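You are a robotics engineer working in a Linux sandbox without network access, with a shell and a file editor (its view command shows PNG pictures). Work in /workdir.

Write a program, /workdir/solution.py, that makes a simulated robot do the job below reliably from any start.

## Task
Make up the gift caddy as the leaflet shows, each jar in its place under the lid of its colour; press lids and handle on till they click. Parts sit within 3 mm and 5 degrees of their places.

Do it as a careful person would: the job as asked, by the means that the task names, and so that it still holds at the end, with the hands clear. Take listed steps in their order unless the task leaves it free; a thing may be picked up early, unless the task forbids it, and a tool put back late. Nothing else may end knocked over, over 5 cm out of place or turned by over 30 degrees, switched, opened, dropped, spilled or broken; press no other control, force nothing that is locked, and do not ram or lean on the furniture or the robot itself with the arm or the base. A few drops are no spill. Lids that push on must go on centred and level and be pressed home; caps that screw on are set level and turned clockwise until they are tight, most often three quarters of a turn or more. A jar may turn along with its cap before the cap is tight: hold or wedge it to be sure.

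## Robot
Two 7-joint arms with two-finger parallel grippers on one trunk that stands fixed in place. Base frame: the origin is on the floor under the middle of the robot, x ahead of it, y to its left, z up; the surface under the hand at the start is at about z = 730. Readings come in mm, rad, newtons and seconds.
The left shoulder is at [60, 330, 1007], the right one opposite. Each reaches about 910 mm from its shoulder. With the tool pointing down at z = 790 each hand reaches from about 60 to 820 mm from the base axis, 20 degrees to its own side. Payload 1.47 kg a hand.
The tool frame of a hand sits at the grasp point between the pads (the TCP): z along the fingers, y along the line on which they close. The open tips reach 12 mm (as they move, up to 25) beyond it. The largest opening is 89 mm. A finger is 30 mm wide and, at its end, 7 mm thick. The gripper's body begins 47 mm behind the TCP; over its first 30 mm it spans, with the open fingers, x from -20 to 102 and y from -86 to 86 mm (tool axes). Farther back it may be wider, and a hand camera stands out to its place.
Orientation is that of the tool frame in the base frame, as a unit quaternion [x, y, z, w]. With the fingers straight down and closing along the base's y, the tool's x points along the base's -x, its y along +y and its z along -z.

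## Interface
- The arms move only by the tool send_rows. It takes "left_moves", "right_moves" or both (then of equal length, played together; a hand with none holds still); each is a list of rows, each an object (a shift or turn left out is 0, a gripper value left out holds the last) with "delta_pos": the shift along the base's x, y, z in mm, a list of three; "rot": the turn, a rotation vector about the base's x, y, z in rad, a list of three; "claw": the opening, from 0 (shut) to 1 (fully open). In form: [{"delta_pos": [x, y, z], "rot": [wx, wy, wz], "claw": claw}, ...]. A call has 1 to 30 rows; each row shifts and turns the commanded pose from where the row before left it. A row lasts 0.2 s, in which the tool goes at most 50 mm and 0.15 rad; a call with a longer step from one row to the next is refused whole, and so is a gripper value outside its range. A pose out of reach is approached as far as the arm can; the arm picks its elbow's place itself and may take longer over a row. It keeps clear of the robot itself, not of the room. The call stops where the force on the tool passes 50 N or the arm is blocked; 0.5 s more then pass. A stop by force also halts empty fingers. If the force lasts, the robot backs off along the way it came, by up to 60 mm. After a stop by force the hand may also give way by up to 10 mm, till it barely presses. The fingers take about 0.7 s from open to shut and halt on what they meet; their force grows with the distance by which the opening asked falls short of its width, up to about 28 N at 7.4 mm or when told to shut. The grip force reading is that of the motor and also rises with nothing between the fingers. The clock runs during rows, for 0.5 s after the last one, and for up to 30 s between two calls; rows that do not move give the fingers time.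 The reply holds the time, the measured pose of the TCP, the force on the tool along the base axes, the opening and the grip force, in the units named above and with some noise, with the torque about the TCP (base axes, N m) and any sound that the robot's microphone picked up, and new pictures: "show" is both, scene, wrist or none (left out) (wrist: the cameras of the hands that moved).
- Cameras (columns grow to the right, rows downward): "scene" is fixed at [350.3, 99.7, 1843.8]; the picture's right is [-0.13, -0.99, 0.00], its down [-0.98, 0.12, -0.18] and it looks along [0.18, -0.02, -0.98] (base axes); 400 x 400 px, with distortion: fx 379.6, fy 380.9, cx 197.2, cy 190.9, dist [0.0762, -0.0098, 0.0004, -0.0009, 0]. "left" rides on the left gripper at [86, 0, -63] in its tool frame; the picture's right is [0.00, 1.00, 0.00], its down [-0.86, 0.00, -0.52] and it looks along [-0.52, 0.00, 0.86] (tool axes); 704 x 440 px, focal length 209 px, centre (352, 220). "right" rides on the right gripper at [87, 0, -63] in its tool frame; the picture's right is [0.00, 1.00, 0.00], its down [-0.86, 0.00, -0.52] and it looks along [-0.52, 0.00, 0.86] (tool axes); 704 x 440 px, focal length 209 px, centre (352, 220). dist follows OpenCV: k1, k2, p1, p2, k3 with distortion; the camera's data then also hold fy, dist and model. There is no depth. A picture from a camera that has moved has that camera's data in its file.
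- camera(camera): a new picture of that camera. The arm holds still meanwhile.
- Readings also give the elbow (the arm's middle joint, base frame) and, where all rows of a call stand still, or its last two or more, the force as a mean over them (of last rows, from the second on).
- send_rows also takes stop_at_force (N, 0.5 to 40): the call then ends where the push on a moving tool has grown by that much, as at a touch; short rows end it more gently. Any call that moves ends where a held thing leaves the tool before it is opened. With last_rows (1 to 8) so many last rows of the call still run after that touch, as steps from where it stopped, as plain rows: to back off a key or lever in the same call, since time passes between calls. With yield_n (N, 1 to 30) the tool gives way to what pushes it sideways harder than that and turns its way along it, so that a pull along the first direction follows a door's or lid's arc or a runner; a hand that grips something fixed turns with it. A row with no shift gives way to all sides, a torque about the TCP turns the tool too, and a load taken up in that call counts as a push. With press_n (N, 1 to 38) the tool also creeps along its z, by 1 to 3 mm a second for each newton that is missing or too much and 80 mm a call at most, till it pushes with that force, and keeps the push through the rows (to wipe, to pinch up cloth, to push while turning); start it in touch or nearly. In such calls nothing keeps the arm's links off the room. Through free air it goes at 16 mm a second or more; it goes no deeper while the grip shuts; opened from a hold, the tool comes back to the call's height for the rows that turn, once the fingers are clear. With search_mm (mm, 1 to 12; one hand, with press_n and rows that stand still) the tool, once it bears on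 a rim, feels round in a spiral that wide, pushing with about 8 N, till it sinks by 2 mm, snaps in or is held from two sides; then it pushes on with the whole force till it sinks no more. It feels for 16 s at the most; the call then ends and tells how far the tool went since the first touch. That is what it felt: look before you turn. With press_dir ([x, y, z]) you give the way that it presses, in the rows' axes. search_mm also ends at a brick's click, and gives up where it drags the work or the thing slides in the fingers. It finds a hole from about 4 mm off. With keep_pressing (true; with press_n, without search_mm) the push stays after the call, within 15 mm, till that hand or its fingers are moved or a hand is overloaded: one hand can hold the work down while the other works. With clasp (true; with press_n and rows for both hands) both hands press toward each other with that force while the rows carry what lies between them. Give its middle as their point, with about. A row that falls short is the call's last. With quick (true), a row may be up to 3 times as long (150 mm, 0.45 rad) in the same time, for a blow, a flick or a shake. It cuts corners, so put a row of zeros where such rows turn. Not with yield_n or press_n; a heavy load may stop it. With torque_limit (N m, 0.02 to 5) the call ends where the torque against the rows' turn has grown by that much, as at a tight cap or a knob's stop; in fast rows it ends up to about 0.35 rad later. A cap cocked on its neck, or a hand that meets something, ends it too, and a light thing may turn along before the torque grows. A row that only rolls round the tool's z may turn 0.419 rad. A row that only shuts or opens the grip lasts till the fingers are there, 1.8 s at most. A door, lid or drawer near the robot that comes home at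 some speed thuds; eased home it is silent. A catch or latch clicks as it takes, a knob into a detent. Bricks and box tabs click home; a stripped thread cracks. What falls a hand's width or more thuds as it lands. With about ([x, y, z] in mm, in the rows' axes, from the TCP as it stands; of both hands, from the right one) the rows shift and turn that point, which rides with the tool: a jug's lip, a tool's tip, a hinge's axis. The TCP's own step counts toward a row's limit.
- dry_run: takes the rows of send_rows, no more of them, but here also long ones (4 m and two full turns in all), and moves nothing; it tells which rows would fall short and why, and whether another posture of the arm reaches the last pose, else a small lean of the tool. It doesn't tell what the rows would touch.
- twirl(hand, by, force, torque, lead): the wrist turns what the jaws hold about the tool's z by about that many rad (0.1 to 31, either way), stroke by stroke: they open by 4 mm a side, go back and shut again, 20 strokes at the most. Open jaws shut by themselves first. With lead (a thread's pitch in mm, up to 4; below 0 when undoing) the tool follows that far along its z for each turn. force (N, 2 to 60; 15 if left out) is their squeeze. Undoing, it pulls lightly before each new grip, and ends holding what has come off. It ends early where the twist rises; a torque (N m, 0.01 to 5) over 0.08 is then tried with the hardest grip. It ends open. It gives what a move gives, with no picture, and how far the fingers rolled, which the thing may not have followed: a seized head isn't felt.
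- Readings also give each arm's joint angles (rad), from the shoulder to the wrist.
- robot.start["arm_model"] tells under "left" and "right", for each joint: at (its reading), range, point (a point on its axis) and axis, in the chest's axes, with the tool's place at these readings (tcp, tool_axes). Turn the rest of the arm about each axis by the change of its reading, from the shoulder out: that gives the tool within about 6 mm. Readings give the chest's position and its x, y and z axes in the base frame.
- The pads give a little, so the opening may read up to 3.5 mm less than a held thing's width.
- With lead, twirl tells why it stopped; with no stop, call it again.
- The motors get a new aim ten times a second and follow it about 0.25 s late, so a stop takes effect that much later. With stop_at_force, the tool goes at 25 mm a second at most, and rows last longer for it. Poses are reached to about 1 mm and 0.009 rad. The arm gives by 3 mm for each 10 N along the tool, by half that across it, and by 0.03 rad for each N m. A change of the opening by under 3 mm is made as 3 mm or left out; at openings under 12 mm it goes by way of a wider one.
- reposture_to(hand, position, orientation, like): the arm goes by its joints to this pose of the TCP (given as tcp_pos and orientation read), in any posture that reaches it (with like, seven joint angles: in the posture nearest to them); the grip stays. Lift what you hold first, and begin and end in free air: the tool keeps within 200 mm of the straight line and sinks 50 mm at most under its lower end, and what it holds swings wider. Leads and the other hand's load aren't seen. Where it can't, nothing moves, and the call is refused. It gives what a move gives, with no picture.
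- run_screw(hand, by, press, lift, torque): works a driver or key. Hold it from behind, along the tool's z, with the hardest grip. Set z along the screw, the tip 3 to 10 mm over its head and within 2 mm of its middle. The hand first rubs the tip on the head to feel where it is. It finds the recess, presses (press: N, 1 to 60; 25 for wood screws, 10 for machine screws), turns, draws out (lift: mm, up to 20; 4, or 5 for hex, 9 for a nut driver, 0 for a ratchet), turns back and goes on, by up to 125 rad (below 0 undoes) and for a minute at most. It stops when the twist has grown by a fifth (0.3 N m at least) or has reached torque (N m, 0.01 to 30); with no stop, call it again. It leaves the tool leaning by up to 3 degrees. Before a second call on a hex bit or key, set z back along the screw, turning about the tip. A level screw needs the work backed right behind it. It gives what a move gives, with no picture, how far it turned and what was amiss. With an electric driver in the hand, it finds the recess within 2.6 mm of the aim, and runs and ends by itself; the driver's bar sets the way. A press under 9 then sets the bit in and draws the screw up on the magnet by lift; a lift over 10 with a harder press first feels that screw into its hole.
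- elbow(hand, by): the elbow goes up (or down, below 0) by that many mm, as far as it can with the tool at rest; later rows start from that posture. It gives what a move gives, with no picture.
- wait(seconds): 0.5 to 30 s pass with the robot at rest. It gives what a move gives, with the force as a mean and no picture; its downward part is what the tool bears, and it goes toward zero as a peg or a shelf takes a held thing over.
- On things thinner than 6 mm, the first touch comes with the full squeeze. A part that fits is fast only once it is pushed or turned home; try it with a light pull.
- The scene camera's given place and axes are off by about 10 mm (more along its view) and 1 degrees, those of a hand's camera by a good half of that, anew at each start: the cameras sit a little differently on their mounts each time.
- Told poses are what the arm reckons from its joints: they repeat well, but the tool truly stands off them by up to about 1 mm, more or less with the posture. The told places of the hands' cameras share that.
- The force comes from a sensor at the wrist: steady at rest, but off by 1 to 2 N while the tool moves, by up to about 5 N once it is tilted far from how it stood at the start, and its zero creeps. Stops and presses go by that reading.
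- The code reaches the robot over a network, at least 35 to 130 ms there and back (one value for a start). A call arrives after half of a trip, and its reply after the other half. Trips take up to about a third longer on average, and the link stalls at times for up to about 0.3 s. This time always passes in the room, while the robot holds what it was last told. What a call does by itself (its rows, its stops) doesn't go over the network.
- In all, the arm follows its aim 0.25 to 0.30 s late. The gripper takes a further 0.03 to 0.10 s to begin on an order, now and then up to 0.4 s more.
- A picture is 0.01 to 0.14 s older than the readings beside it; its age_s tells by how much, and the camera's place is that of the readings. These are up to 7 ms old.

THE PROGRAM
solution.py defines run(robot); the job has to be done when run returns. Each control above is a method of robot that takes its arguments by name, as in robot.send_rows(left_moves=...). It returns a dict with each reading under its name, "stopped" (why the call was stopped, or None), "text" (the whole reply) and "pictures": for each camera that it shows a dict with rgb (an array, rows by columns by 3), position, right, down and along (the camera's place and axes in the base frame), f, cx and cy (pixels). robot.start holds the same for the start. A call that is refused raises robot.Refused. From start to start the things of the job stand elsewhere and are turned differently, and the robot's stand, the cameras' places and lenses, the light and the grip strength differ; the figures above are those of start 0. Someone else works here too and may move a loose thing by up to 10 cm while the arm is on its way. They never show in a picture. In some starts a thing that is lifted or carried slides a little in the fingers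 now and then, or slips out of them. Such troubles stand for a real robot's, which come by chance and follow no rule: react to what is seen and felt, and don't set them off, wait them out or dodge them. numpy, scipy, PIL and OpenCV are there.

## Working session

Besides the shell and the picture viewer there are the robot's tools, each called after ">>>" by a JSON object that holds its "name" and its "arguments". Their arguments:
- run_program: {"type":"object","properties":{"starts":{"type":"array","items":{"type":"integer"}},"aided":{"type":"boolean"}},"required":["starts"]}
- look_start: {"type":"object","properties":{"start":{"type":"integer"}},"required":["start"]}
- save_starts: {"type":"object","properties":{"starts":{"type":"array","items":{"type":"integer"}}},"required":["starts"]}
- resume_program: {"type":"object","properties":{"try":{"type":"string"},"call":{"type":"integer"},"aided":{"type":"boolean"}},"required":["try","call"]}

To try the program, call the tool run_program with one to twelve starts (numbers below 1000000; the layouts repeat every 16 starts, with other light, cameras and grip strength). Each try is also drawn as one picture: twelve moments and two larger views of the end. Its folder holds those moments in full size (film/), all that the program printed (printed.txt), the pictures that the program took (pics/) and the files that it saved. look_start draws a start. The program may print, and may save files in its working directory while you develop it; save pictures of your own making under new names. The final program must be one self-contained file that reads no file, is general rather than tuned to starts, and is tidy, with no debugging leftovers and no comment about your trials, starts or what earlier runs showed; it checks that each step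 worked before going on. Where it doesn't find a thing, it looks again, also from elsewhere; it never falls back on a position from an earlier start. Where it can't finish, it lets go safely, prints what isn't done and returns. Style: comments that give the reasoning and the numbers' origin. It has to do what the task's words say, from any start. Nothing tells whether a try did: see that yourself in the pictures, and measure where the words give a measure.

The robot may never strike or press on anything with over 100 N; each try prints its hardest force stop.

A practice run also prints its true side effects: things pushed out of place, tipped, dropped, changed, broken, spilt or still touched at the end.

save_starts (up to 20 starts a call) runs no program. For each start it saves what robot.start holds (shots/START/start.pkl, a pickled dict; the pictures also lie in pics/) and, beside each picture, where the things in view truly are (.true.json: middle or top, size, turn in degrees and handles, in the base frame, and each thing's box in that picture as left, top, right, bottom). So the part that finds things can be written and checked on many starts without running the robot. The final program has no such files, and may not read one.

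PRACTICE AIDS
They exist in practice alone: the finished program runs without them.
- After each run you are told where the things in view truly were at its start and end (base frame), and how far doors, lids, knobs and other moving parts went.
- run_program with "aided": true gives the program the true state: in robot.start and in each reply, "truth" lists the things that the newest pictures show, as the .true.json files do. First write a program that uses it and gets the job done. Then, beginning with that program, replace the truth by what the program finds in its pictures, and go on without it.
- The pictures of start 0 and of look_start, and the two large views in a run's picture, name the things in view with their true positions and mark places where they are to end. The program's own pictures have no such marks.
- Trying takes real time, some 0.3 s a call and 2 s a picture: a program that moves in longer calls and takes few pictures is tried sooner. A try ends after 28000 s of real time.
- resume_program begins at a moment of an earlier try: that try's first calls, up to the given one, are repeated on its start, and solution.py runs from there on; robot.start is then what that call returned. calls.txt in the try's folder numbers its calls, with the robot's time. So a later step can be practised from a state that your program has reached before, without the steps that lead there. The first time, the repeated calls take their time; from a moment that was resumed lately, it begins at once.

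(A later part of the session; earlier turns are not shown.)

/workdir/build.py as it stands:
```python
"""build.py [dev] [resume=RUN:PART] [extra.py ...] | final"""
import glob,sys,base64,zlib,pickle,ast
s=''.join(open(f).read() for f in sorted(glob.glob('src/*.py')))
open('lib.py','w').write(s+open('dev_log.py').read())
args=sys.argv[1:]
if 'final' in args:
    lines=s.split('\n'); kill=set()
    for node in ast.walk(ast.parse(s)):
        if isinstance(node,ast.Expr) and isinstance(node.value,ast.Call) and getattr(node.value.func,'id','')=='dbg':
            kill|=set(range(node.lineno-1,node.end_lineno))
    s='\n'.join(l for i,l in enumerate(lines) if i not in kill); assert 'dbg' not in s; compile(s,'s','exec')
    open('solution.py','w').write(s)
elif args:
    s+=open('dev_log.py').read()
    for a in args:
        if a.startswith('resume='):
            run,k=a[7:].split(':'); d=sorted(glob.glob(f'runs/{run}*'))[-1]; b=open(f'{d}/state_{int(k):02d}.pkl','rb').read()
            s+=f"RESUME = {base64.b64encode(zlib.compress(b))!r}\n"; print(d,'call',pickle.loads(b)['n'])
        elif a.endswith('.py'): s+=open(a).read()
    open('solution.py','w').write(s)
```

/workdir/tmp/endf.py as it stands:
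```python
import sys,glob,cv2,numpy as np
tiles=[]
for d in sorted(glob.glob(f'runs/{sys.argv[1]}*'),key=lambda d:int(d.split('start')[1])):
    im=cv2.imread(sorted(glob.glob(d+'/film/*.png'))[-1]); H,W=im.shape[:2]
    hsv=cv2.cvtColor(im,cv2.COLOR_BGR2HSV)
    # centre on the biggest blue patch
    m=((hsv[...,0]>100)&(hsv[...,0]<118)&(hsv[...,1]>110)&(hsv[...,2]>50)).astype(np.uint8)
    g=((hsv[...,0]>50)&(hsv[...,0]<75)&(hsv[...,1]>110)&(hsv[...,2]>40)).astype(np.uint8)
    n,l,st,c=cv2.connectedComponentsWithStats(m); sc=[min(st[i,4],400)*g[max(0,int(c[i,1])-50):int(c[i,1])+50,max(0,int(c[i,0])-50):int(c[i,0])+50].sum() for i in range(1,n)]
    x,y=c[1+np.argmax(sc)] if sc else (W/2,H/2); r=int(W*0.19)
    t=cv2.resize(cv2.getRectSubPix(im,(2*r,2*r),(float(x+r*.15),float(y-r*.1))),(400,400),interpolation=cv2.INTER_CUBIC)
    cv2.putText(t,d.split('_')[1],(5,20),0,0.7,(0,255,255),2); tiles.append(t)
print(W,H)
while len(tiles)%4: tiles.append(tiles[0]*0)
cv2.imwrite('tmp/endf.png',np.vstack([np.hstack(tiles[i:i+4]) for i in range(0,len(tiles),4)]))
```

>>> {"name": "run_program", "arguments": {"starts": [94,95,96,97,98,99,100,101,102,103,104,105]}}

```text
start 94: the program ran to its end; ended at 837 s after 335 calls; force stops 0; side effects: none; picture: runs/044_start94/film.png
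truly, at the start (base frame, mm): gift caddy middle [733.0, 122.0, 753.0], turned -105.0 degrees; long divider middle [590.0, 80.0, 754.0], turned -90.0 degrees; short divider middle [510.0, 80.0, 754.0], turned -90.0 degrees; short divider middle [550.0, 80.0, 754.0], turned -90.0 degrees; red cracker jar middle [573.0, 292.0, 765.0], turned 87.0 degrees; yellow cracker jar middle [536.0, 431.0, 765.0], turned -161.0 degrees; green cracker jar middle [754.0, 421.0, 765.0], turned 136.0 degrees; pink cracker jar middle [411.0, 224.0, 765.0], turned 113.0 degrees; blue cracker jar middle [656.0, 367.0, 765.0], turned 68.0 degrees; orange cracker jar middle [445.0, 325.0, 765.0], turned 159.0 degrees; gift card middle [810.0, 325.0, 768.0], turned -90.0 degrees; red jar lid middle [396.0, -126.0, 737.0], turned -172.0 degrees; yellow jar lid middle [721.0, -210.0, 737.0], turned -84.0 degrees; green jar lid middle [426.0, 43.0, 737.0], turned 0.0 degrees; pink jar lid middle [781.0, -111.0, 737.0], turned -133.0 degrees; blue jar lid middle [885.0, -198.0, 737.0], turned -55.0 degrees
truly, at the end (base frame, mm): gift caddy middle [728.0, 119.0, 753.0], turned -105.0 degrees; long divider middle [732.0, 117.0, 756.0], turned -105.0 degrees; short divider middle [723.0, 83.0, 756.0], turned -15.0 degrees; short divider middle [742.0, 153.0, 756.0], turned -15.0 degrees; red cracker jar middle [785.0, 176.0, 771.0], turned 72.0 degrees; yellow cracker jar middle [767.0, 108.0, 771.0], turned -141.0 degrees; green cracker jar middle [749.0, 38.0, 771.0], turned 77.0 degrees; pink cracker jar middle [717.0, 195.0, 771.0], turned 113.0 degrees; blue cracker jar middle [699.0, 128.0, 771.0], turned 98.0 degrees; orange cracker jar middle [679.0, 57.0, 771.0], turned 113.0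 degrees; gift card middle [810.0, 325.0, 768.0], turned -90.0 degrees; red jar lid middle [491.0, 269.0, 737.0], turned -69.0 degrees; yellow jar lid middle [721.0, -210.0, 737.0], turned -84.0 degrees; green jar lid middle [426.0, 43.0, 737.0], turned 0.0 degrees; pink jar lid middle [781.0, -111.0, 737.0], turned -133.0 degrees; blue jar lid middle [885.0, -198.0, 737.0], turned -55.0 degrees
Trying again: the yellow jar has been moved.
Trying again: the yellow jar has been moved.
Trying again: the yellow jar has been moved.
Trying again: the yellow jar has been moved.
Trying again: the green jar has been moved.
Trying again: the red lid slipped out of the fingers.
Trying again: the red lid caught on the jar's rim.
Trying again: the red lid caught on the jar's rim.
Trying again: the red lid can't be brought to its place.
Trying again: the red lid can't be brought to its place.
Trying again: the red lid can't be brought to its place.
Trying again: the red lid can't be brought to its place.
Trying again: the red lid can't be brought to its place.
Trying again: the red lid can't be brought to its place.
Stopped: the red lid can't be brought to its place. Not in place: red lid, yellow lid, green lid, pink lid, blue lid, orange lid, card, handle.

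start 95: the program ran to its end; ended at 841 s after 400 calls; force stops 0; side effects: none; picture: runs/044_start95/film.png
truly, at the start (base frame, mm): gift caddy middle [697.0, 50.0, 753.0], turned -90.0 degrees; long divider middle [590.0, 30.0, 754.0], turned -90.0 degrees; short divider middle [510.0, 30.0, 754.0], turned -90.0 degrees; short divider middle [550.0, 30.0, 754.0], turned -90.0 degrees; red cracker jar middle [725.0, 355.0, 765.0], turned -52.0 degrees; yellow cracker jar middle [590.0, 410.0, 765.0], turned -143.0 degrees; green cracker jar middle [333.0, 291.0, 765.0], turned 134.0 degrees; pink cracker jar middle [397.0, 136.0, 765.0], turned -106.0 degrees; blue cracker jar middle [645.0, 248.0, 765.0], turned 46.0 degrees; orange cracker jar middle [491.0, 214.0, 765.0], turned 22.0 degrees; gift card middle [810.0, 275.0, 768.0], turned -90.0 degrees; red jar lid middle [639.0, -143.0, 737.0], turned 11.0 degrees; yellow jar lid middle [532.0, -262.0, 737.0], turned 164.0 degrees; green jar lid middle [397.0, 38.0, 737.0], turned -62.0 degrees; pink jar lid middle [631.0, -269.0, 737.0], turned 82.0 degrees; blue jar lid middle [775.0, -161.0, 737.0], turned 121.0 degrees
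truly, at the end (base frame, mm): gift caddy middle [695.0, 51.0, 753.0], turned -90.0 degrees; long divider middle [699.0, 50.0, 756.0], turned -90.0 degrees; short divider middle [700.0, 15.0, 756.0], turned 0.0 degrees; short divider middle [699.0, 87.0, 756.0], turned 0.0 degrees; red cracker jar middle [734.0, 123.0, 771.0], turned -68.0 degrees; yellow cracker jar middle [735.0, 52.0, 771.0], turned -102.0 degrees; green cracker jar middle [737.0, -22.0, 771.0], turned -165.0 degrees; pink cracker jar middle [662.0, 123.0, 771.0], turned -92.0 degrees; blue cracker jar middle [662.0, 51.0, 771.0], turned 12.0 degrees; orange cracker jar middle [663.0, -21.0, 771.0], turned 32.0 degrees; gift card middle [621.0, 52.0, 768.0], turned -90.0 degrees; red jar lid middle [734.0, 123.0, 803.0], turned 10.0 degrees; yellow jar lid middle [735.0, 52.0, 803.0], turned 179.0 degrees; green jar lid middle [737.0, -22.0, 803.0], turned -59.0 degrees; pink jar lid middle [662.0, 123.0, 803.0], turned 96.0 degrees; blue jar lid middle [662.0, 51.0, 803.0], turned 147.0 degrees
Trying again: the second short divider slipped out of the fingers.
Trying again: the blue jar slipped out of the fingers.
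Trying again: the yellow lid slipped out of the fingers.

start 96: the program ran to its end; ended at 753 s after 380 calls; force stops 0; side effects: none; picture: runs/044_start96/film.png
truly, at the start (base frame, mm): gift caddy middle [716.0, 80.0, 753.0], turned -90.0 degrees; long divider middle [590.0, 80.0, 754.0], turned -90.0 degrees; short divider middle [510.0, 80.0, 754.0], turned -90.0 degrees; short divider middle [550.0, 80.0, 754.0], turned -90.0 degrees; red cracker jar middle [742.0, 268.0, 765.0], turned 173.0 degrees; yellow cracker jar middle [538.0, 293.0, 765.0], turned -156.0 degrees; green cracker jar middle [659.0, 391.0, 765.0], turned 43.0 degrees; pink cracker jar middle [633.0, 262.0, 765.0], turned 178.0 degrees; blue cracker jar middle [431.0, 234.0, 765.0], turned -166.0 degrees; orange cracker jar middle [491.0, 425.0, 765.0], turned -156.0 degrees; gift card middle [810.0, 325.0, 768.0], turned -90.0 degrees; red jar lid middle [449.0, -240.0, 737.0], turned -152.0 degrees; yellow jar lid middle [844.0, -209.0, 737.0], turned 31.0 degrees; green jar lid middle [594.0, -104.0, 737.0], turned -96.0 degrees; pink jar lid middle [408.0, -28.0, 737.0], turned 45.0 degrees; blue jar lid middle [723.0, -121.0, 737.0], turned -73.0 degrees
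truly, at the end (base frame, mm): gift caddy middle [713.0, 82.0, 753.0], turned -91.0 degrees; long divider middle [717.0, 82.0, 756.0], turned -91.0 degrees; short divider middle [717.0, 46.0, 756.0], turned 0.0 degrees; short divider middle [718.0, 118.0, 756.0], turned -1.0 degrees; red cracker jar middle [754.0, 154.0, 771.0], turned 133.0 degrees; yellow cracker jar middle [753.0, 81.0, 771.0], turned 159.0 degrees; green cracker jar middle [753.0, 10.0, 771.0], turned -4.0 degrees; pink cracker jar middle [681.0, 154.0, 771.0], turned 177.0 degrees; blue cracker jar middle [682.0, 84.0, 771.0], turned 164.0 degrees; orange cracker jar middle [681.0, 11.0, 771.0], turned 144.0 degrees; gift card middle [638.0, 83.0, 768.0], turned -90.0 degrees; red jar lid middle [754.0, 154.0, 803.0], turned -123.0 degrees; yellow jar lid middle [753.0, 81.0, 803.0], turned 106.0 degrees; green jar lid middle [753.0, 10.0, 803.0], turned -96.0 degrees; pink jar lid middle [681.0, 154.0, 803.0], turned 45.0 degrees; blue jar lid middle [682.0, 84.0, 803.0], turned -43.0 degrees
Trying again: the red jar has been moved.

start 97: the program ran to its end; ended at 726 s after 373 calls; force stops 0; side effects: none; picture: runs/044_start97/film.png
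truly, at the start (base frame, mm): gift caddy middle [732.0, 98.0, 753.0], turned -100.0 degrees; long divider middle [590.0, 80.0, 754.0], turned -90.0 degrees; short divider middle [510.0, 80.0, 754.0], turned -90.0 degrees; short divider middle [550.0, 80.0, 754.0], turned -90.0 degrees; red cracker jar middle [879.0, 428.0, 765.0], turned 43.0 degrees; yellow cracker jar middle [732.0, 438.0, 765.0], turned -165.0 degrees; green cracker jar middle [565.0, 259.0, 765.0], turned -34.0 degrees; pink cracker jar middle [427.0, 251.0, 765.0], turned 176.0 degrees; blue cracker jar middle [623.0, 369.0, 765.0], turned 138.0 degrees; orange cracker jar middle [523.0, 385.0, 765.0], turned -31.0 degrees; gift card middle [810.0, 325.0, 768.0], turned -90.0 degrees; red jar lid middle [464.0, -176.0, 737.0], turned -158.0 degrees; yellow jar lid middle [583.0, -216.0, 737.0], turned 41.0 degrees; green jar lid middle [423.0, 170.0, 737.0], turned -13.0 degrees; pink jar lid middle [442.0, 78.0, 737.0], turned -85.0 degrees; blue jar lid middle [622.0, -111.0, 737.0], turned 149.0 degrees
truly, at the end (base frame, mm): gift caddy middle [729.0, 100.0, 753.0], turned -100.0 degrees; long divider middle [734.0, 99.0, 756.0], turned -100.0 degrees; short divider middle [728.0, 64.0, 756.0], turned -10.0 degrees; short divider middle [740.0, 135.0, 756.0], turned -10.0 degrees; red cracker jar middle [782.0, 163.0, 771.0], turned 28.0 degrees; yellow cracker jar middle [768.0, 93.0, 771.0], turned 134.0 degrees; green cracker jar middle [759.0, 23.0, 771.0], turned -48.0 degrees; pink cracker jar middle [711.0, 177.0, 771.0], turned 177.0 degrees; blue cracker jar middle [698.0, 106.0, 771.0], turned 167.0 degrees; orange cracker jar middle [686.0, 34.0, 771.0], turned -76.0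 degrees; gift card middle [657.0, 113.0, 768.0], turned -100.0 degrees; red jar lid middle [782.0, 163.0, 803.0], turned -127.0 degrees; yellow jar lid middle [768.0, 93.0, 803.0], turned 56.0 degrees; green jar lid middle [759.0, 23.0, 803.0], turned -25.0 degrees; pink jar lid middle [711.0, 177.0, 803.0], turned -69.0 degrees; blue jar lid middle [698.0, 106.0, 803.0], turned 134.0 degrees

start 98: the program ran to its end; ended at 824 s after 402 calls; force stops 0; side effects: none; picture: runs/044_start98/film.png
truly, at the start (base frame, mm): gift caddy middle [728.0, 65.0, 753.0], turned 77.0 degrees; long divider middle [590.0, 30.0, 754.0], turned -90.0 degrees; short divider middle [510.0, 30.0, 754.0], turned -90.0 degrees; short divider middle [550.0, 30.0, 754.0], turned -90.0 degrees; red cracker jar middle [442.0, 281.0, 765.0], turned 153.0 degrees; yellow cracker jar middle [681.0, 279.0, 765.0], turned 38.0 degrees; green cracker jar middle [388.0, 385.0, 765.0], turned 70.0 degrees; pink cracker jar middle [383.0, 114.0, 765.0], turned 168.0 degrees; blue cracker jar middle [567.0, 217.0, 765.0], turned 82.0 degrees; orange cracker jar middle [567.0, 388.0, 765.0], turned 28.0 degrees; gift card middle [810.0, 275.0, 768.0], turned -90.0 degrees; red jar lid middle [620.0, -411.0, 737.0], turned -90.0 degrees; yellow jar lid middle [348.0, -103.0, 737.0], turned -143.0 degrees; green jar lid middle [724.0, -396.0, 737.0], turned -96.0 degrees; pink jar lid middle [840.0, -275.0, 737.0], turned -7.0 degrees; blue jar lid middle [801.0, -164.0, 737.0], turned 121.0 degrees
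truly, at the end (base frame, mm): gift caddy middle [702.0, 70.0, 753.0], turned -99.0 degrees; long divider middle [706.0, 69.0, 756.0], turned -99.0 degrees; short divider middle [701.0, 34.0, 756.0], turned -8.0 degrees; short divider middle [712.0, 105.0, 756.0], turned -9.0 degrees; red cracker jar middle [753.0, 136.0, 771.0], turned 153.0 degrees; yellow cracker jar middle [741.0, 63.0, 771.0], turned 8.0 degrees; green cracker jar middle [732.0, -6.0, 771.0], turned 69.0 degrees; pink cracker jar middle [682.0, 147.0, 771.0], turned -177.0 degrees; blue cracker jar middle [671.0, 74.0, 771.0], turned 36.0 degrees; orange cracker jar middle [659.0, 3.0, 771.0], turned -32.0 degrees; gift card middle [628.0, 82.0, 768.0], turned -99.0 degrees; red jar lid middle [753.0, 136.0, 803.0], turned 30.0 degrees; yellow jar lid middle [741.0, 63.0, 803.0], turned -142.0 degrees; green jar lid middle [732.0, -6.0, 803.0], turned 38.0 degrees; pink jar lid middle [682.0, 147.0, 803.0], turned 67.0 degrees; blue jar lid middle [671.0, 74.0, 803.0], turned 135.0 degrees

start 99: the program ran to its end; ended at 820 s after 386 calls; force stops 0; side effects: none; picture: runs/044_start99/film.png
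truly, at the start (base frame, mm): gift caddy middle [713.0, 96.0, 753.0], turned -91.0 degrees; long divider middle [590.0, 80.0, 754.0], turned -90.0 degrees; short divider middle [510.0, 80.0, 754.0], turned -90.0 degrees; short divider middle [550.0, 80.0, 754.0], turned -90.0 degrees; red cracker jar middle [891.0, 326.0, 765.0], turned 104.0 degrees; yellow cracker jar middle [447.0, 118.0, 765.0], turned -30.0 degrees; green cracker jar middle [578.0, 252.0, 765.0], turned -165.0 degrees; pink cracker jar middle [475.0, 241.0, 765.0], turned -175.0 degrees; blue cracker jar middle [713.0, 400.0, 765.0], turned -92.0 degrees; orange cracker jar middle [486.0, 381.0, 765.0], turned -46.0 degrees; gift card middle [810.0, 325.0, 768.0], turned -90.0 degrees; red jar lid middle [353.0, -148.0, 737.0], turned 5.0 degrees; yellow jar lid middle [455.0, -99.0, 737.0], turned -161.0 degrees; green jar lid middle [428.0, 24.0, 737.0], turned -127.0 degrees; pink jar lid middle [640.0, -353.0, 737.0], turned -21.0 degrees; blue jar lid middle [614.0, -119.0, 737.0], turned -86.0 degrees
truly, at the end (base frame, mm): gift caddy middle [708.0, 99.0, 753.0], turned -91.0 degrees; long divider middle [713.0, 98.0, 756.0], turned -91.0 degrees; short divider middle [712.0, 63.0, 756.0], turned -1.0 degrees; short divider middle [713.0, 134.0, 756.0], turned -2.0 degrees; red cracker jar middle [750.0, 170.0, 771.0], turned 104.0 degrees; yellow cracker jar middle [748.0, 99.0, 771.0], turned -46.0 degrees; green cracker jar middle [747.0, 25.0, 771.0], turned 168.0 degrees; pink cracker jar middle [678.0, 172.0, 771.0], turned -175.0 degrees; blue cracker jar middle [677.0, 99.0, 771.0], turned -137.0 degrees; orange cracker jar middle [675.0, 28.0, 771.0], turned -96.0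 degrees; gift card middle [633.0, 101.0, 768.0], turned -92.0 degrees; red jar lid middle [750.0, 170.0, 803.0], turned 24.0 degrees; yellow jar lid middle [748.0, 99.0, 803.0], turned -161.0 degrees; green jar lid middle [747.0, 25.0, 803.0], turned -126.0 degrees; pink jar lid middle [678.0, 172.0, 803.0], turned 103.0 degrees; blue jar lid middle [677.0, 99.0, 803.0], turned -86.0 degrees
Trying again: the handle slipped out of the fingers.

start 100: the program ran to its end; ended at 757 s after 395 calls; force stops 0; side effects: none; picture: runs/044_start100/film.png
truly, at the start (base frame, mm): gift caddy middle [720.0, 28.0, 753.0], turned -90.0 degrees; long divider middle [590.0, 30.0, 754.0], turned -90.0 degrees; short divider middle [510.0, 30.0, 754.0], turned -90.0 degrees; short divider middle [550.0, 30.0, 754.0], turned -90.0 degrees; red cracker jar middle [747.0, 245.0, 765.0], turned 90.0 degrees; yellow cracker jar middle [650.0, 224.0, 765.0], turned -166.0 degrees; green cracker jar middle [694.0, 361.0, 765.0], turned 23.0 degrees; pink cracker jar middle [420.0, 126.0, 765.0], turned -140.0 degrees; blue cracker jar middle [603.0, 333.0, 765.0], turned 117.0 degrees; orange cracker jar middle [457.0, 234.0, 765.0], turned 142.0 degrees; gift card middle [810.0, 275.0, 768.0], turned -90.0 degrees; red jar lid middle [429.0, 14.0, 737.0], turned 160.0 degrees; yellow jar lid middle [760.0, -206.0, 737.0], turned -22.0 degrees; green jar lid middle [516.0, -142.0, 737.0], turned -119.0 degrees; pink jar lid middle [341.0, -133.0, 737.0], turned -175.0 degrees; blue jar lid middle [672.0, -172.0, 737.0], turned 78.0 degrees
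truly, at the end (base frame, mm): gift caddy middle [716.0, 30.0, 753.0], turned -90.0 degrees; long divider middle [721.0, 30.0, 756.0], turned -90.0 degrees; short divider middle [720.0, -6.0, 756.0], turned 180.0 degrees; short divider middle [721.0, 66.0, 756.0], turned -1.0 degrees; red cracker jar middle [758.0, 100.0, 771.0], turned 91.0 degrees; yellow cracker jar middle [757.0, 30.0, 771.0], turned 165.0 degrees; green cracker jar middle [757.0, -41.0, 771.0], turned -22.0 degrees; pink cracker jar middle [685.0, 102.0, 771.0], turned -141.0 degrees; blue cracker jar middle [686.0, 32.0, 771.0], turned 72.0 degrees; orange cracker jar middle [683.0, -41.0, 771.0], turned 142.0 degrees; gift card middle [642.0, 32.0, 768.0], turned -90.0 degrees; red jar lid middle [758.0, 100.0, 803.0], turned 161.0 degrees; yellow jar lid middle [757.0, 30.0, 803.0], turned 8.0 degrees; green jar lid middle [757.0, -41.0, 803.0], turned -105.0 degrees; pink jar lid middle [685.0, 102.0, 803.0], turned -159.0 degrees; blue jar lid middle [686.0, 32.0, 803.0], turned 106.0 degrees
Trying again: the orange lid has been moved.

start 101: the program ran to its end; ended at 760 s after 390 calls; force stops 0; side effects: none; picture: runs/044_start101/film.png
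truly, at the start (base frame, mm): gift caddy middle [716.0, 76.0, 753.0], turned -89.0 degrees; long divider middle [590.0, 80.0, 754.0], turned -90.0 degrees; short divider middle [510.0, 80.0, 754.0], turned -90.0 degrees; short divider middle [550.0, 80.0, 754.0], turned -90.0 degrees; red cracker jar middle [858.0, 432.0, 765.0], turned -74.0 degrees; yellow cracker jar middle [725.0, 421.0, 765.0], turned -144.0 degrees; green cracker jar middle [386.0, 355.0, 765.0], turned -164.0 degrees; pink cracker jar middle [629.0, 298.0, 765.0], turned -15.0 degrees; blue cracker jar middle [539.0, 262.0, 765.0], turned 118.0 degrees; orange cracker jar middle [520.0, 437.0, 765.0], turned -63.0 degrees; gift card middle [810.0, 325.0, 768.0], turned -90.0 degrees; red jar lid middle [408.0, -163.0, 737.0], turned -160.0 degrees; yellow jar lid middle [433.0, 27.0, 737.0], turned 90.0 degrees; green jar lid middle [694.0, -107.0, 737.0], turned 178.0 degrees; pink jar lid middle [592.0, -122.0, 737.0], turned -103.0 degrees; blue jar lid middle [874.0, -142.0, 737.0], turned 26.0 degrees
truly, at the end (base frame, mm): gift caddy middle [713.0, 80.0, 753.0], turned -90.0 degrees; long divider middle [717.0, 80.0, 756.0], turned -90.0 degrees; short divider middle [718.0, 44.0, 756.0], turned 0.0 degrees; short divider middle [718.0, 115.0, 756.0], turned 0.0 degrees; red cracker jar middle [752.0, 151.0, 771.0], turned -105.0 degrees; yellow cracker jar middle [753.0, 79.0, 771.0], turned 170.0 degrees; green cracker jar middle [754.0, 10.0, 771.0], turned -150.0 degrees; pink cracker jar middle [681.0, 152.0, 771.0], turned -32.0 degrees; blue cracker jar middle [681.0, 79.0, 771.0], turned 89.0 degrees; orange cracker jar middle [682.0, 8.0, 771.0], turned -125.0 degrees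; gift card middle [639.0, 79.0, 768.0], turned -89.0 degrees; red jar lid middle [752.0, 151.0, 803.0], turned -160.0 degrees; yellow jar lid middle [753.0, 79.0, 803.0], turned 90.0 degrees; green jar lid middle [754.0, 10.0, 803.0], turned -154.0 degrees; pink jar lid middle [681.0, 152.0, 803.0], turned -75.0 degrees; blue jar lid middle [681.0, 79.0, 803.0], turned 73.0 degrees
Trying again: the blue lid caught on the jar's rim.

start 102: the program ran to its end; ended at 688 s after 353 calls; force stops 0; side effects: none; picture: runs/044_start102/film.png
truly, at the start (base frame, mm): gift caddy middle [735.0, 73.0, 753.0], turned -101.0 degrees; long divider middle [590.0, 80.0, 754.0], turned -90.0 degrees; short divider middle [510.0, 80.0, 754.0], turned -90.0 degrees; short divider middle [550.0, 80.0, 754.0], turned -90.0 degrees; red cracker jar middle [744.0, 431.0, 765.0], turned 136.0 degrees; yellow cracker jar middle [444.0, 419.0, 765.0], turned -30.0 degrees; green cracker jar middle [928.0, 368.0, 765.0], turned -70.0 degrees; pink cracker jar middle [446.0, 277.0, 765.0], turned 62.0 degrees; blue cracker jar middle [685.0, 289.0, 765.0], turned -120.0 degrees; orange cracker jar middle [538.0, 451.0, 765.0], turned -163.0 degrees; gift card middle [810.0, 325.0, 768.0], turned -90.0 degrees; red jar lid middle [723.0, -157.0, 737.0], turned 45.0 degrees; yellow jar lid middle [359.0, -149.0, 737.0], turned -102.0 degrees; green jar lid middle [381.0, 89.0, 737.0], turned -79.0 degrees; pink jar lid middle [499.0, -214.0, 737.0], turned 156.0 degrees; blue jar lid middle [593.0, -172.0, 737.0], turned 49.0 degrees
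truly, at the end (base frame, mm): gift caddy middle [732.0, 71.0, 753.0], turned -102.0 degrees; long divider middle [736.0, 70.0, 756.0], turned -102.0 degrees; short divider middle [729.0, 36.0, 756.0], turned -11.0 degrees; short divider middle [744.0, 106.0, 756.0], turned -12.0 degrees; red cracker jar middle [785.0, 134.0, 771.0], turned 122.0 degrees; yellow cracker jar middle [771.0, 64.0, 771.0], turned -74.0 degrees; green cracker jar middle [758.0, -5.0, 771.0], turned -71.0 degrees; pink cracker jar middle [716.0, 148.0, 771.0], turned 62.0 degrees; blue cracker jar middle [703.0, 78.0, 771.0], turned 179.0 degrees; orange cracker jar middle [686.0, 7.0, 771.0], turned 122.0 degrees; gift card middle [659.0, 86.0, 768.0], turned -101.0 degrees; red jar lid middle [785.0, 134.0, 803.0], turned 46.0 degrees; yellow jar lid middle [771.0, 64.0, 803.0], turned -102.0 degrees; green jar lid middle [758.0, -5.0, 803.0], turned -95.0 degrees; pink jar lid middle [716.0, 148.0, 803.0], turned 141.0 degrees; blue jar lid middle [703.0, 78.0, 803.0], turned 63.0 degrees

start 103: the program ran to its end; ended at 710 s after 368 calls; force stops 0; side effects: none; picture: runs/044_start103/film.png
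truly, at the start (base frame, mm): gift caddy middle [700.0, 83.0, 753.0], turned -96.0 degrees; long divider middle [590.0, 80.0, 754.0], turned -90.0 degrees; short divider middle [510.0, 80.0, 754.0], turned -90.0 degrees; short divider middle [550.0, 80.0, 754.0], turned -90.0 degrees; red cracker jar middle [864.0, 458.0, 765.0], turned 160.0 degrees; yellow cracker jar middle [541.0, 260.0, 765.0], turned -174.0 degrees; green cracker jar middle [680.0, 339.0, 765.0], turned -125.0 degrees; pink cracker jar middle [400.0, 126.0, 765.0], turned 169.0 degrees; blue cracker jar middle [571.0, 351.0, 765.0], turned -151.0 degrees; orange cracker jar middle [454.0, 290.0, 765.0], turned 171.0 degrees; gift card middle [810.0, 325.0, 768.0], turned -90.0 degrees; red jar lid middle [399.0, -79.0, 737.0], turned -95.0 degrees; yellow jar lid middle [457.0, -198.0, 737.0], turned 22.0 degrees; green jar lid middle [505.0, -98.0, 737.0], turned 51.0 degrees; pink jar lid middle [806.0, -129.0, 737.0], turned 115.0 degrees; blue jar lid middle [716.0, -106.0, 737.0], turned -94.0 degrees
truly, at the end (base frame, mm): gift caddy middle [695.0, 87.0, 753.0], turned -96.0 degrees; long divider middle [700.0, 86.0, 756.0], turned -96.0 degrees; short divider middle [697.0, 51.0, 756.0], turned -6.0 degrees; short divider middle [704.0, 122.0, 756.0], turned -6.0 degrees; red cracker jar middle [743.0, 156.0, 771.0], turned 130.0 degrees; yellow cracker jar middle [735.0, 83.0, 771.0], turned 156.0 degrees; green cracker jar middle [730.0, 12.0, 771.0], turned -170.0 degrees; pink cracker jar middle [671.0, 164.0, 771.0], turned -176.0 degrees; blue cracker jar middle [665.0, 91.0, 771.0], turned 164.0 degrees; orange cracker jar middle [657.0, 19.0, 771.0], turned 139.0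 degrees; gift card middle [622.0, 95.0, 768.0], turned -95.0 degrees; red jar lid middle [743.0, 156.0, 803.0], turned -66.0 degrees; yellow jar lid middle [735.0, 83.0, 803.0], turned 21.0 degrees; green jar lid middle [730.0, 12.0, 803.0], turned 66.0 degrees; pink jar lid middle [671.0, 164.0, 803.0], turned 131.0 degrees; blue jar lid middle [665.0, 91.0, 803.0], turned -94.0 degrees
Trying again: the pink lid caught on the jar's rim.

start 104: the program ran to its end; ended at 755 s after 389 calls; force stops 0; side effects: none; picture: runs/044_start104/film.png
truly, at the start (base frame, mm): gift caddy middle [734.0, 100.0, 753.0], turned -92.0 degrees; long divider middle [590.0, 80.0, 754.0], turned -90.0 degrees; short divider middle [510.0, 80.0, 754.0], turned -90.0 degrees; short divider middle [550.0, 80.0, 754.0], turned -90.0 degrees; red cracker jar middle [889.0, 402.0, 765.0], turned -137.0 degrees; yellow cracker jar middle [399.0, 158.0, 765.0], turned 164.0 degrees; green cracker jar middle [631.0, 436.0, 765.0], turned -26.0 degrees; pink cracker jar middle [572.0, 254.0, 765.0], turned 169.0 degrees; blue cracker jar middle [461.0, 344.0, 765.0], turned 160.0 degrees; orange cracker jar middle [680.0, 310.0, 765.0], turned -126.0 degrees; gift card middle [810.0, 325.0, 768.0], turned -90.0 degrees; red jar lid middle [517.0, -90.0, 737.0], turned 31.0 degrees; yellow jar lid middle [636.0, -184.0, 737.0], turned -102.0 degrees; green jar lid middle [721.0, -169.0, 737.0], turned 91.0 degrees; pink jar lid middle [395.0, 27.0, 737.0], turned -55.0 degrees; blue jar lid middle [817.0, -145.0, 737.0], turned 59.0 degrees
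truly, at the end (base frame, mm): gift caddy middle [731.0, 105.0, 753.0], turned -93.0 degrees; long divider middle [736.0, 104.0, 756.0], turned -93.0 degrees; short divider middle [734.0, 69.0, 756.0], turned -2.0 degrees; short divider middle [738.0, 141.0, 756.0], turned -3.0 degrees; red cracker jar middle [774.0, 175.0, 771.0], turned -151.0 degrees; yellow cracker jar middle [772.0, 103.0, 771.0], turned 164.0 degrees; green cracker jar middle [769.0, 32.0, 771.0], turned -86.0 degrees; pink cracker jar middle [702.0, 177.0, 771.0], turned 168.0 degrees; blue cracker jar middle [700.0, 107.0, 771.0], turned 115.0 degrees; orange cracker jar middle [696.0, 35.0, 771.0], turned -171.0 degrees; gift card middle [657.0, 108.0, 768.0], turned -92.0 degrees; red jar lid middle [774.0, 175.0, 803.0], turned 31.0 degrees; yellow jar lid middle [772.0, 103.0, 803.0], turned -102.0 degrees; green jar lid middle [769.0, 32.0, 803.0], turned 106.0 degrees; pink jar lid middle [702.0, 177.0, 803.0], turned -55.0 degrees; blue jar lid middle [700.0, 107.0, 803.0], turned 89.0 degrees
Trying again: the second short divider doesn't go into its slot.
Trying again: the red lid caught on the jar's rim.
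Trying again: the green lid caught on the jar's rim.
Trying again: the blue lid caught on the jar's rim.

start 105: the program ran to its end; ended at 781 s after 390 calls; force stops 0; side effects: none; picture: runs/044_start105/film.png
truly, at the start (base frame, mm): gift caddy middle [737.0, 179.0, 753.0], turned -97.0 degrees; long divider middle [590.0, 180.0, 754.0], turned -90.0 degrees; short divider middle [510.0, 180.0, 754.0], turned -90.0 degrees; short divider middle [550.0, 180.0, 754.0], turned -90.0 degrees; red cracker jar middle [397.0, 261.0, 765.0], turned 0.0 degrees; yellow cracker jar middle [710.0, 534.0, 765.0], turned 124.0 degrees; green cracker jar middle [859.0, 511.0, 765.0], turned 79.0 degrees; pink cracker jar middle [577.0, 481.0, 765.0], turned 89.0 degrees; blue cracker jar middle [520.0, 363.0, 765.0], turned -21.0 degrees; orange cracker jar middle [689.0, 382.0, 765.0], turned -6.0 degrees; gift card middle [810.0, 425.0, 768.0], turned -90.0 degrees; red jar lid middle [563.0, -35.0, 737.0], turned 126.0 degrees; yellow jar lid middle [827.0, -58.0, 737.0], turned 18.0 degrees; green jar lid middle [537.0, 58.0, 737.0], turned -107.0 degrees; pink jar lid middle [370.0, 106.0, 737.0], turned 13.0 degrees; blue jar lid middle [695.0, -25.0, 737.0], turned -94.0 degrees
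truly, at the end (base frame, mm): gift caddy middle [735.0, 184.0, 753.0], turned -97.0 degrees; long divider middle [739.0, 183.0, 756.0], turned -97.0 degrees; short divider middle [735.0, 148.0, 756.0], turned -6.0 degrees; short divider middle [744.0, 219.0, 756.0], turned -7.0 degrees; red cracker jar middle [783.0, 251.0, 771.0], turned 30.0 degrees; yellow cracker jar middle [774.0, 179.0, 771.0], turned 139.0 degrees; green cracker jar middle [767.0, 108.0, 771.0], turned 79.0 degrees; pink cracker jar middle [711.0, 259.0, 771.0], turned 73.0 degrees; blue cracker jar middle [704.0, 187.0, 771.0], turned -67.0 degrees; orange cracker jar middle [695.0, 116.0, 771.0], turned -52.0 degrees; gift card middle [661.0, 193.0, 768.0], turned -97.0 degrees; red jar lid middle [783.0, 251.0, 803.0], turned 155.0 degrees; yellow jar lid middle [774.0, 179.0, 803.0], turned 83.0 degrees; green jar lid middle [767.0, 108.0, 803.0], turned -107.0 degrees; pink jar lid middle [711.0, 259.0, 803.0], turned 12.0 degrees; blue jar lid middle [704.0, 187.0, 803.0], turned -97.0 degrees
Trying again: the yellow lid has been moved.
```

```bash
cd /workdir; ls runs/044_start94; ls runs/044_start94/pics | grep png | tr '\n' ' '; python tmp/endf.py 044
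```

```text
calls.txt
film
film.png
pics
printed.txt
solution.py
000_left.png 000_right.png 000_scene.png 006_left.png 009_left.png 012_left.png 014_left.png 017_left.png 019_left.png 022_left.png 026_right.png 028_right.png 031_right.png 033_right.png 036_right.png 038_right.png 041_right.png 046_left.png 048_left.png 051_left.png 054_left.png 056_left.png 059_left.png 062_left.png 066_right.png 068_right.png 071_right.png 073_right.png 076_right.png 078_right.png 081_right.png 086_right.png 092_right.png 094_left.png 104_right.png 105_left.png 112_left.png 118_left.png 121_right.png 125_right.png 127_right.png 130_right.png 139_left.png 140_right.png 145_left.png 150_left.png 153_right.png 162_left.png 163_right.png 167_left.png 172_left.png 177_left.png 181_left.png 185_left.png 188_left.png 190_left.png 195_left.png 198_left.png 200_left.png 205_left.png 208_left.png 210_left.png 215_left.png 218_left.png 220_left.png 225_left.png 229_left.png 234_left.png 240_left.png 243_left.png 245_left.png 247_left.png 249_left.png 251_left.png 254_left.png 256_left.png 258_left.png 260_left.png 263_left.png 265_left.png 268_right.png 270_right.png 272_right.png 275_right.png 277_right.png 279_right.png 281_right.png 286_left.png 290_left.png 295_left.png 299_left.png 303_left.png 308_left.png 311_left.png 315_left.png 321_left.png 324_left.png 328_left.png 333_left.png 338_left.png 345_right.png 347_right.png 349_right.png 354_left.png 358_left.png 363_left.png 365_right.png 640 400
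```

View /workdir/runs/044_start94/film.png

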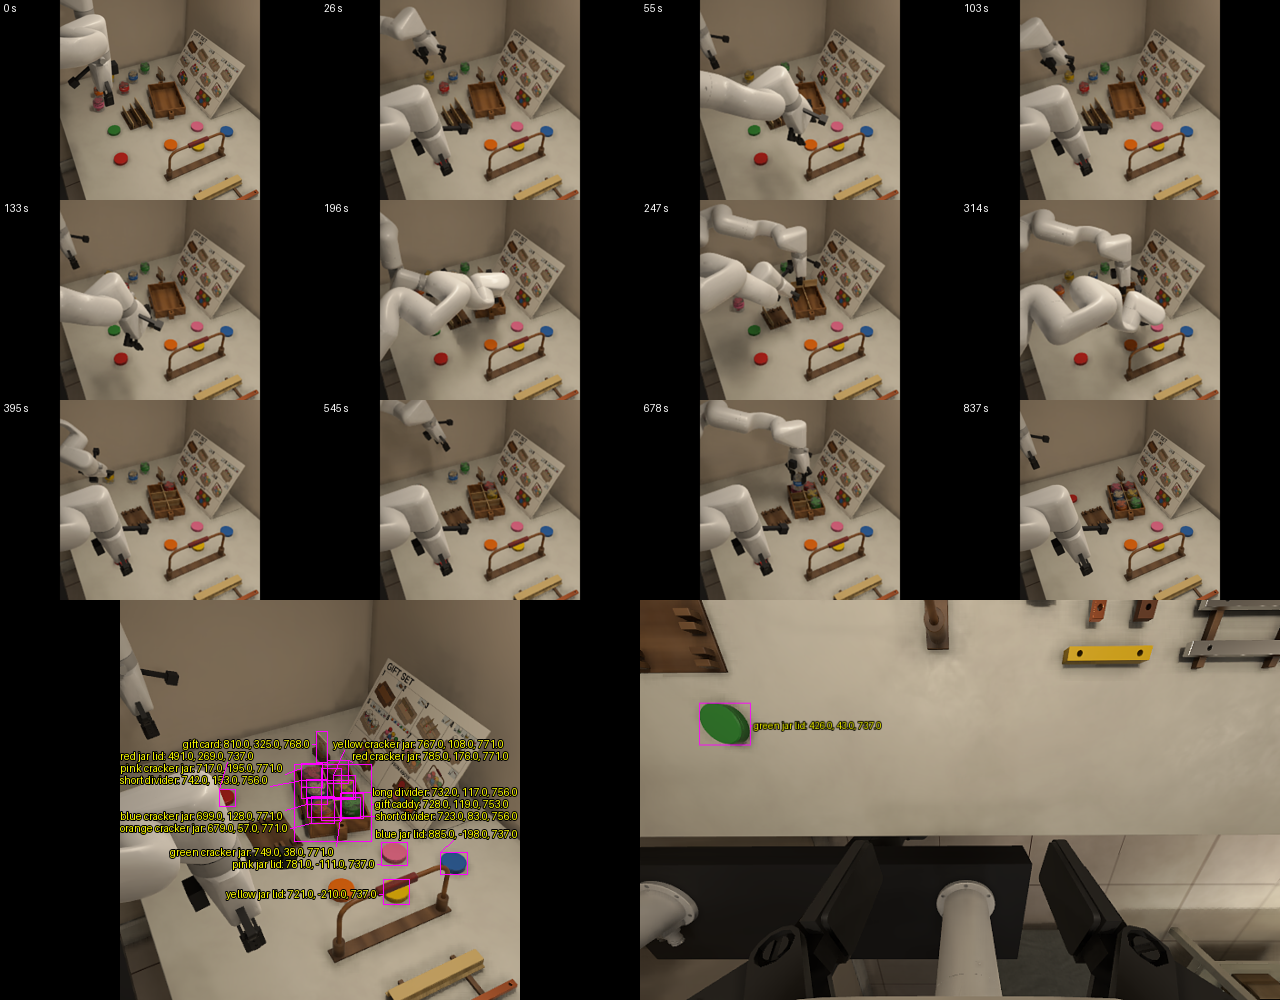

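View /workdir/tmp/endf.png

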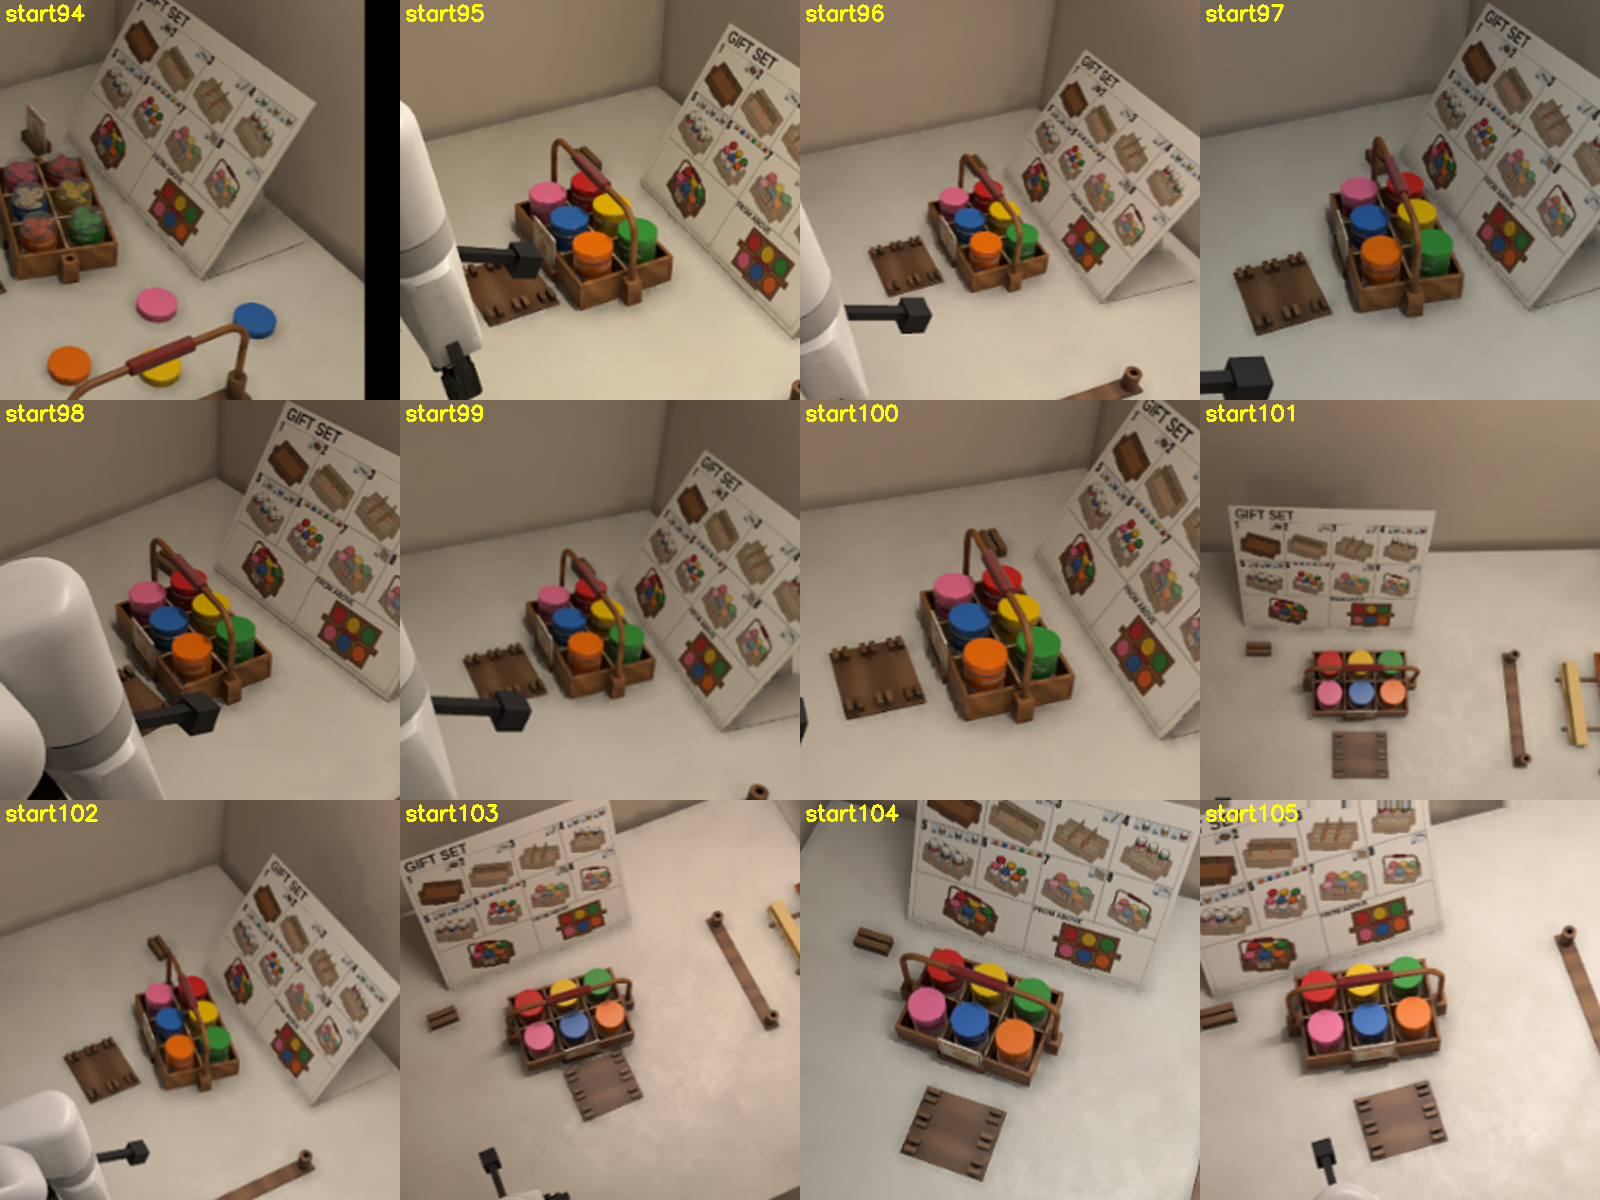

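```bash
cd /workdir && python - <<'E'
import cv2,numpy as np
D='runs/044_start94/pics/'
n=['006_left','026_right','177_left','185_left','195_left','205_left','363_left','365_right']
ims=[cv2.imread(D+x+'.png') for x in n]
for i,x in zip(ims,n): cv2.putText(i,x,(5,20),0,0.7,(0,255,255),2)
cv2.imwrite('tmp/v.png',np.vstack([np.hstack(ims[i:i+2]) for i in range(0,8,2)]))
E
python build.py dev
```

```text
(no output)
```

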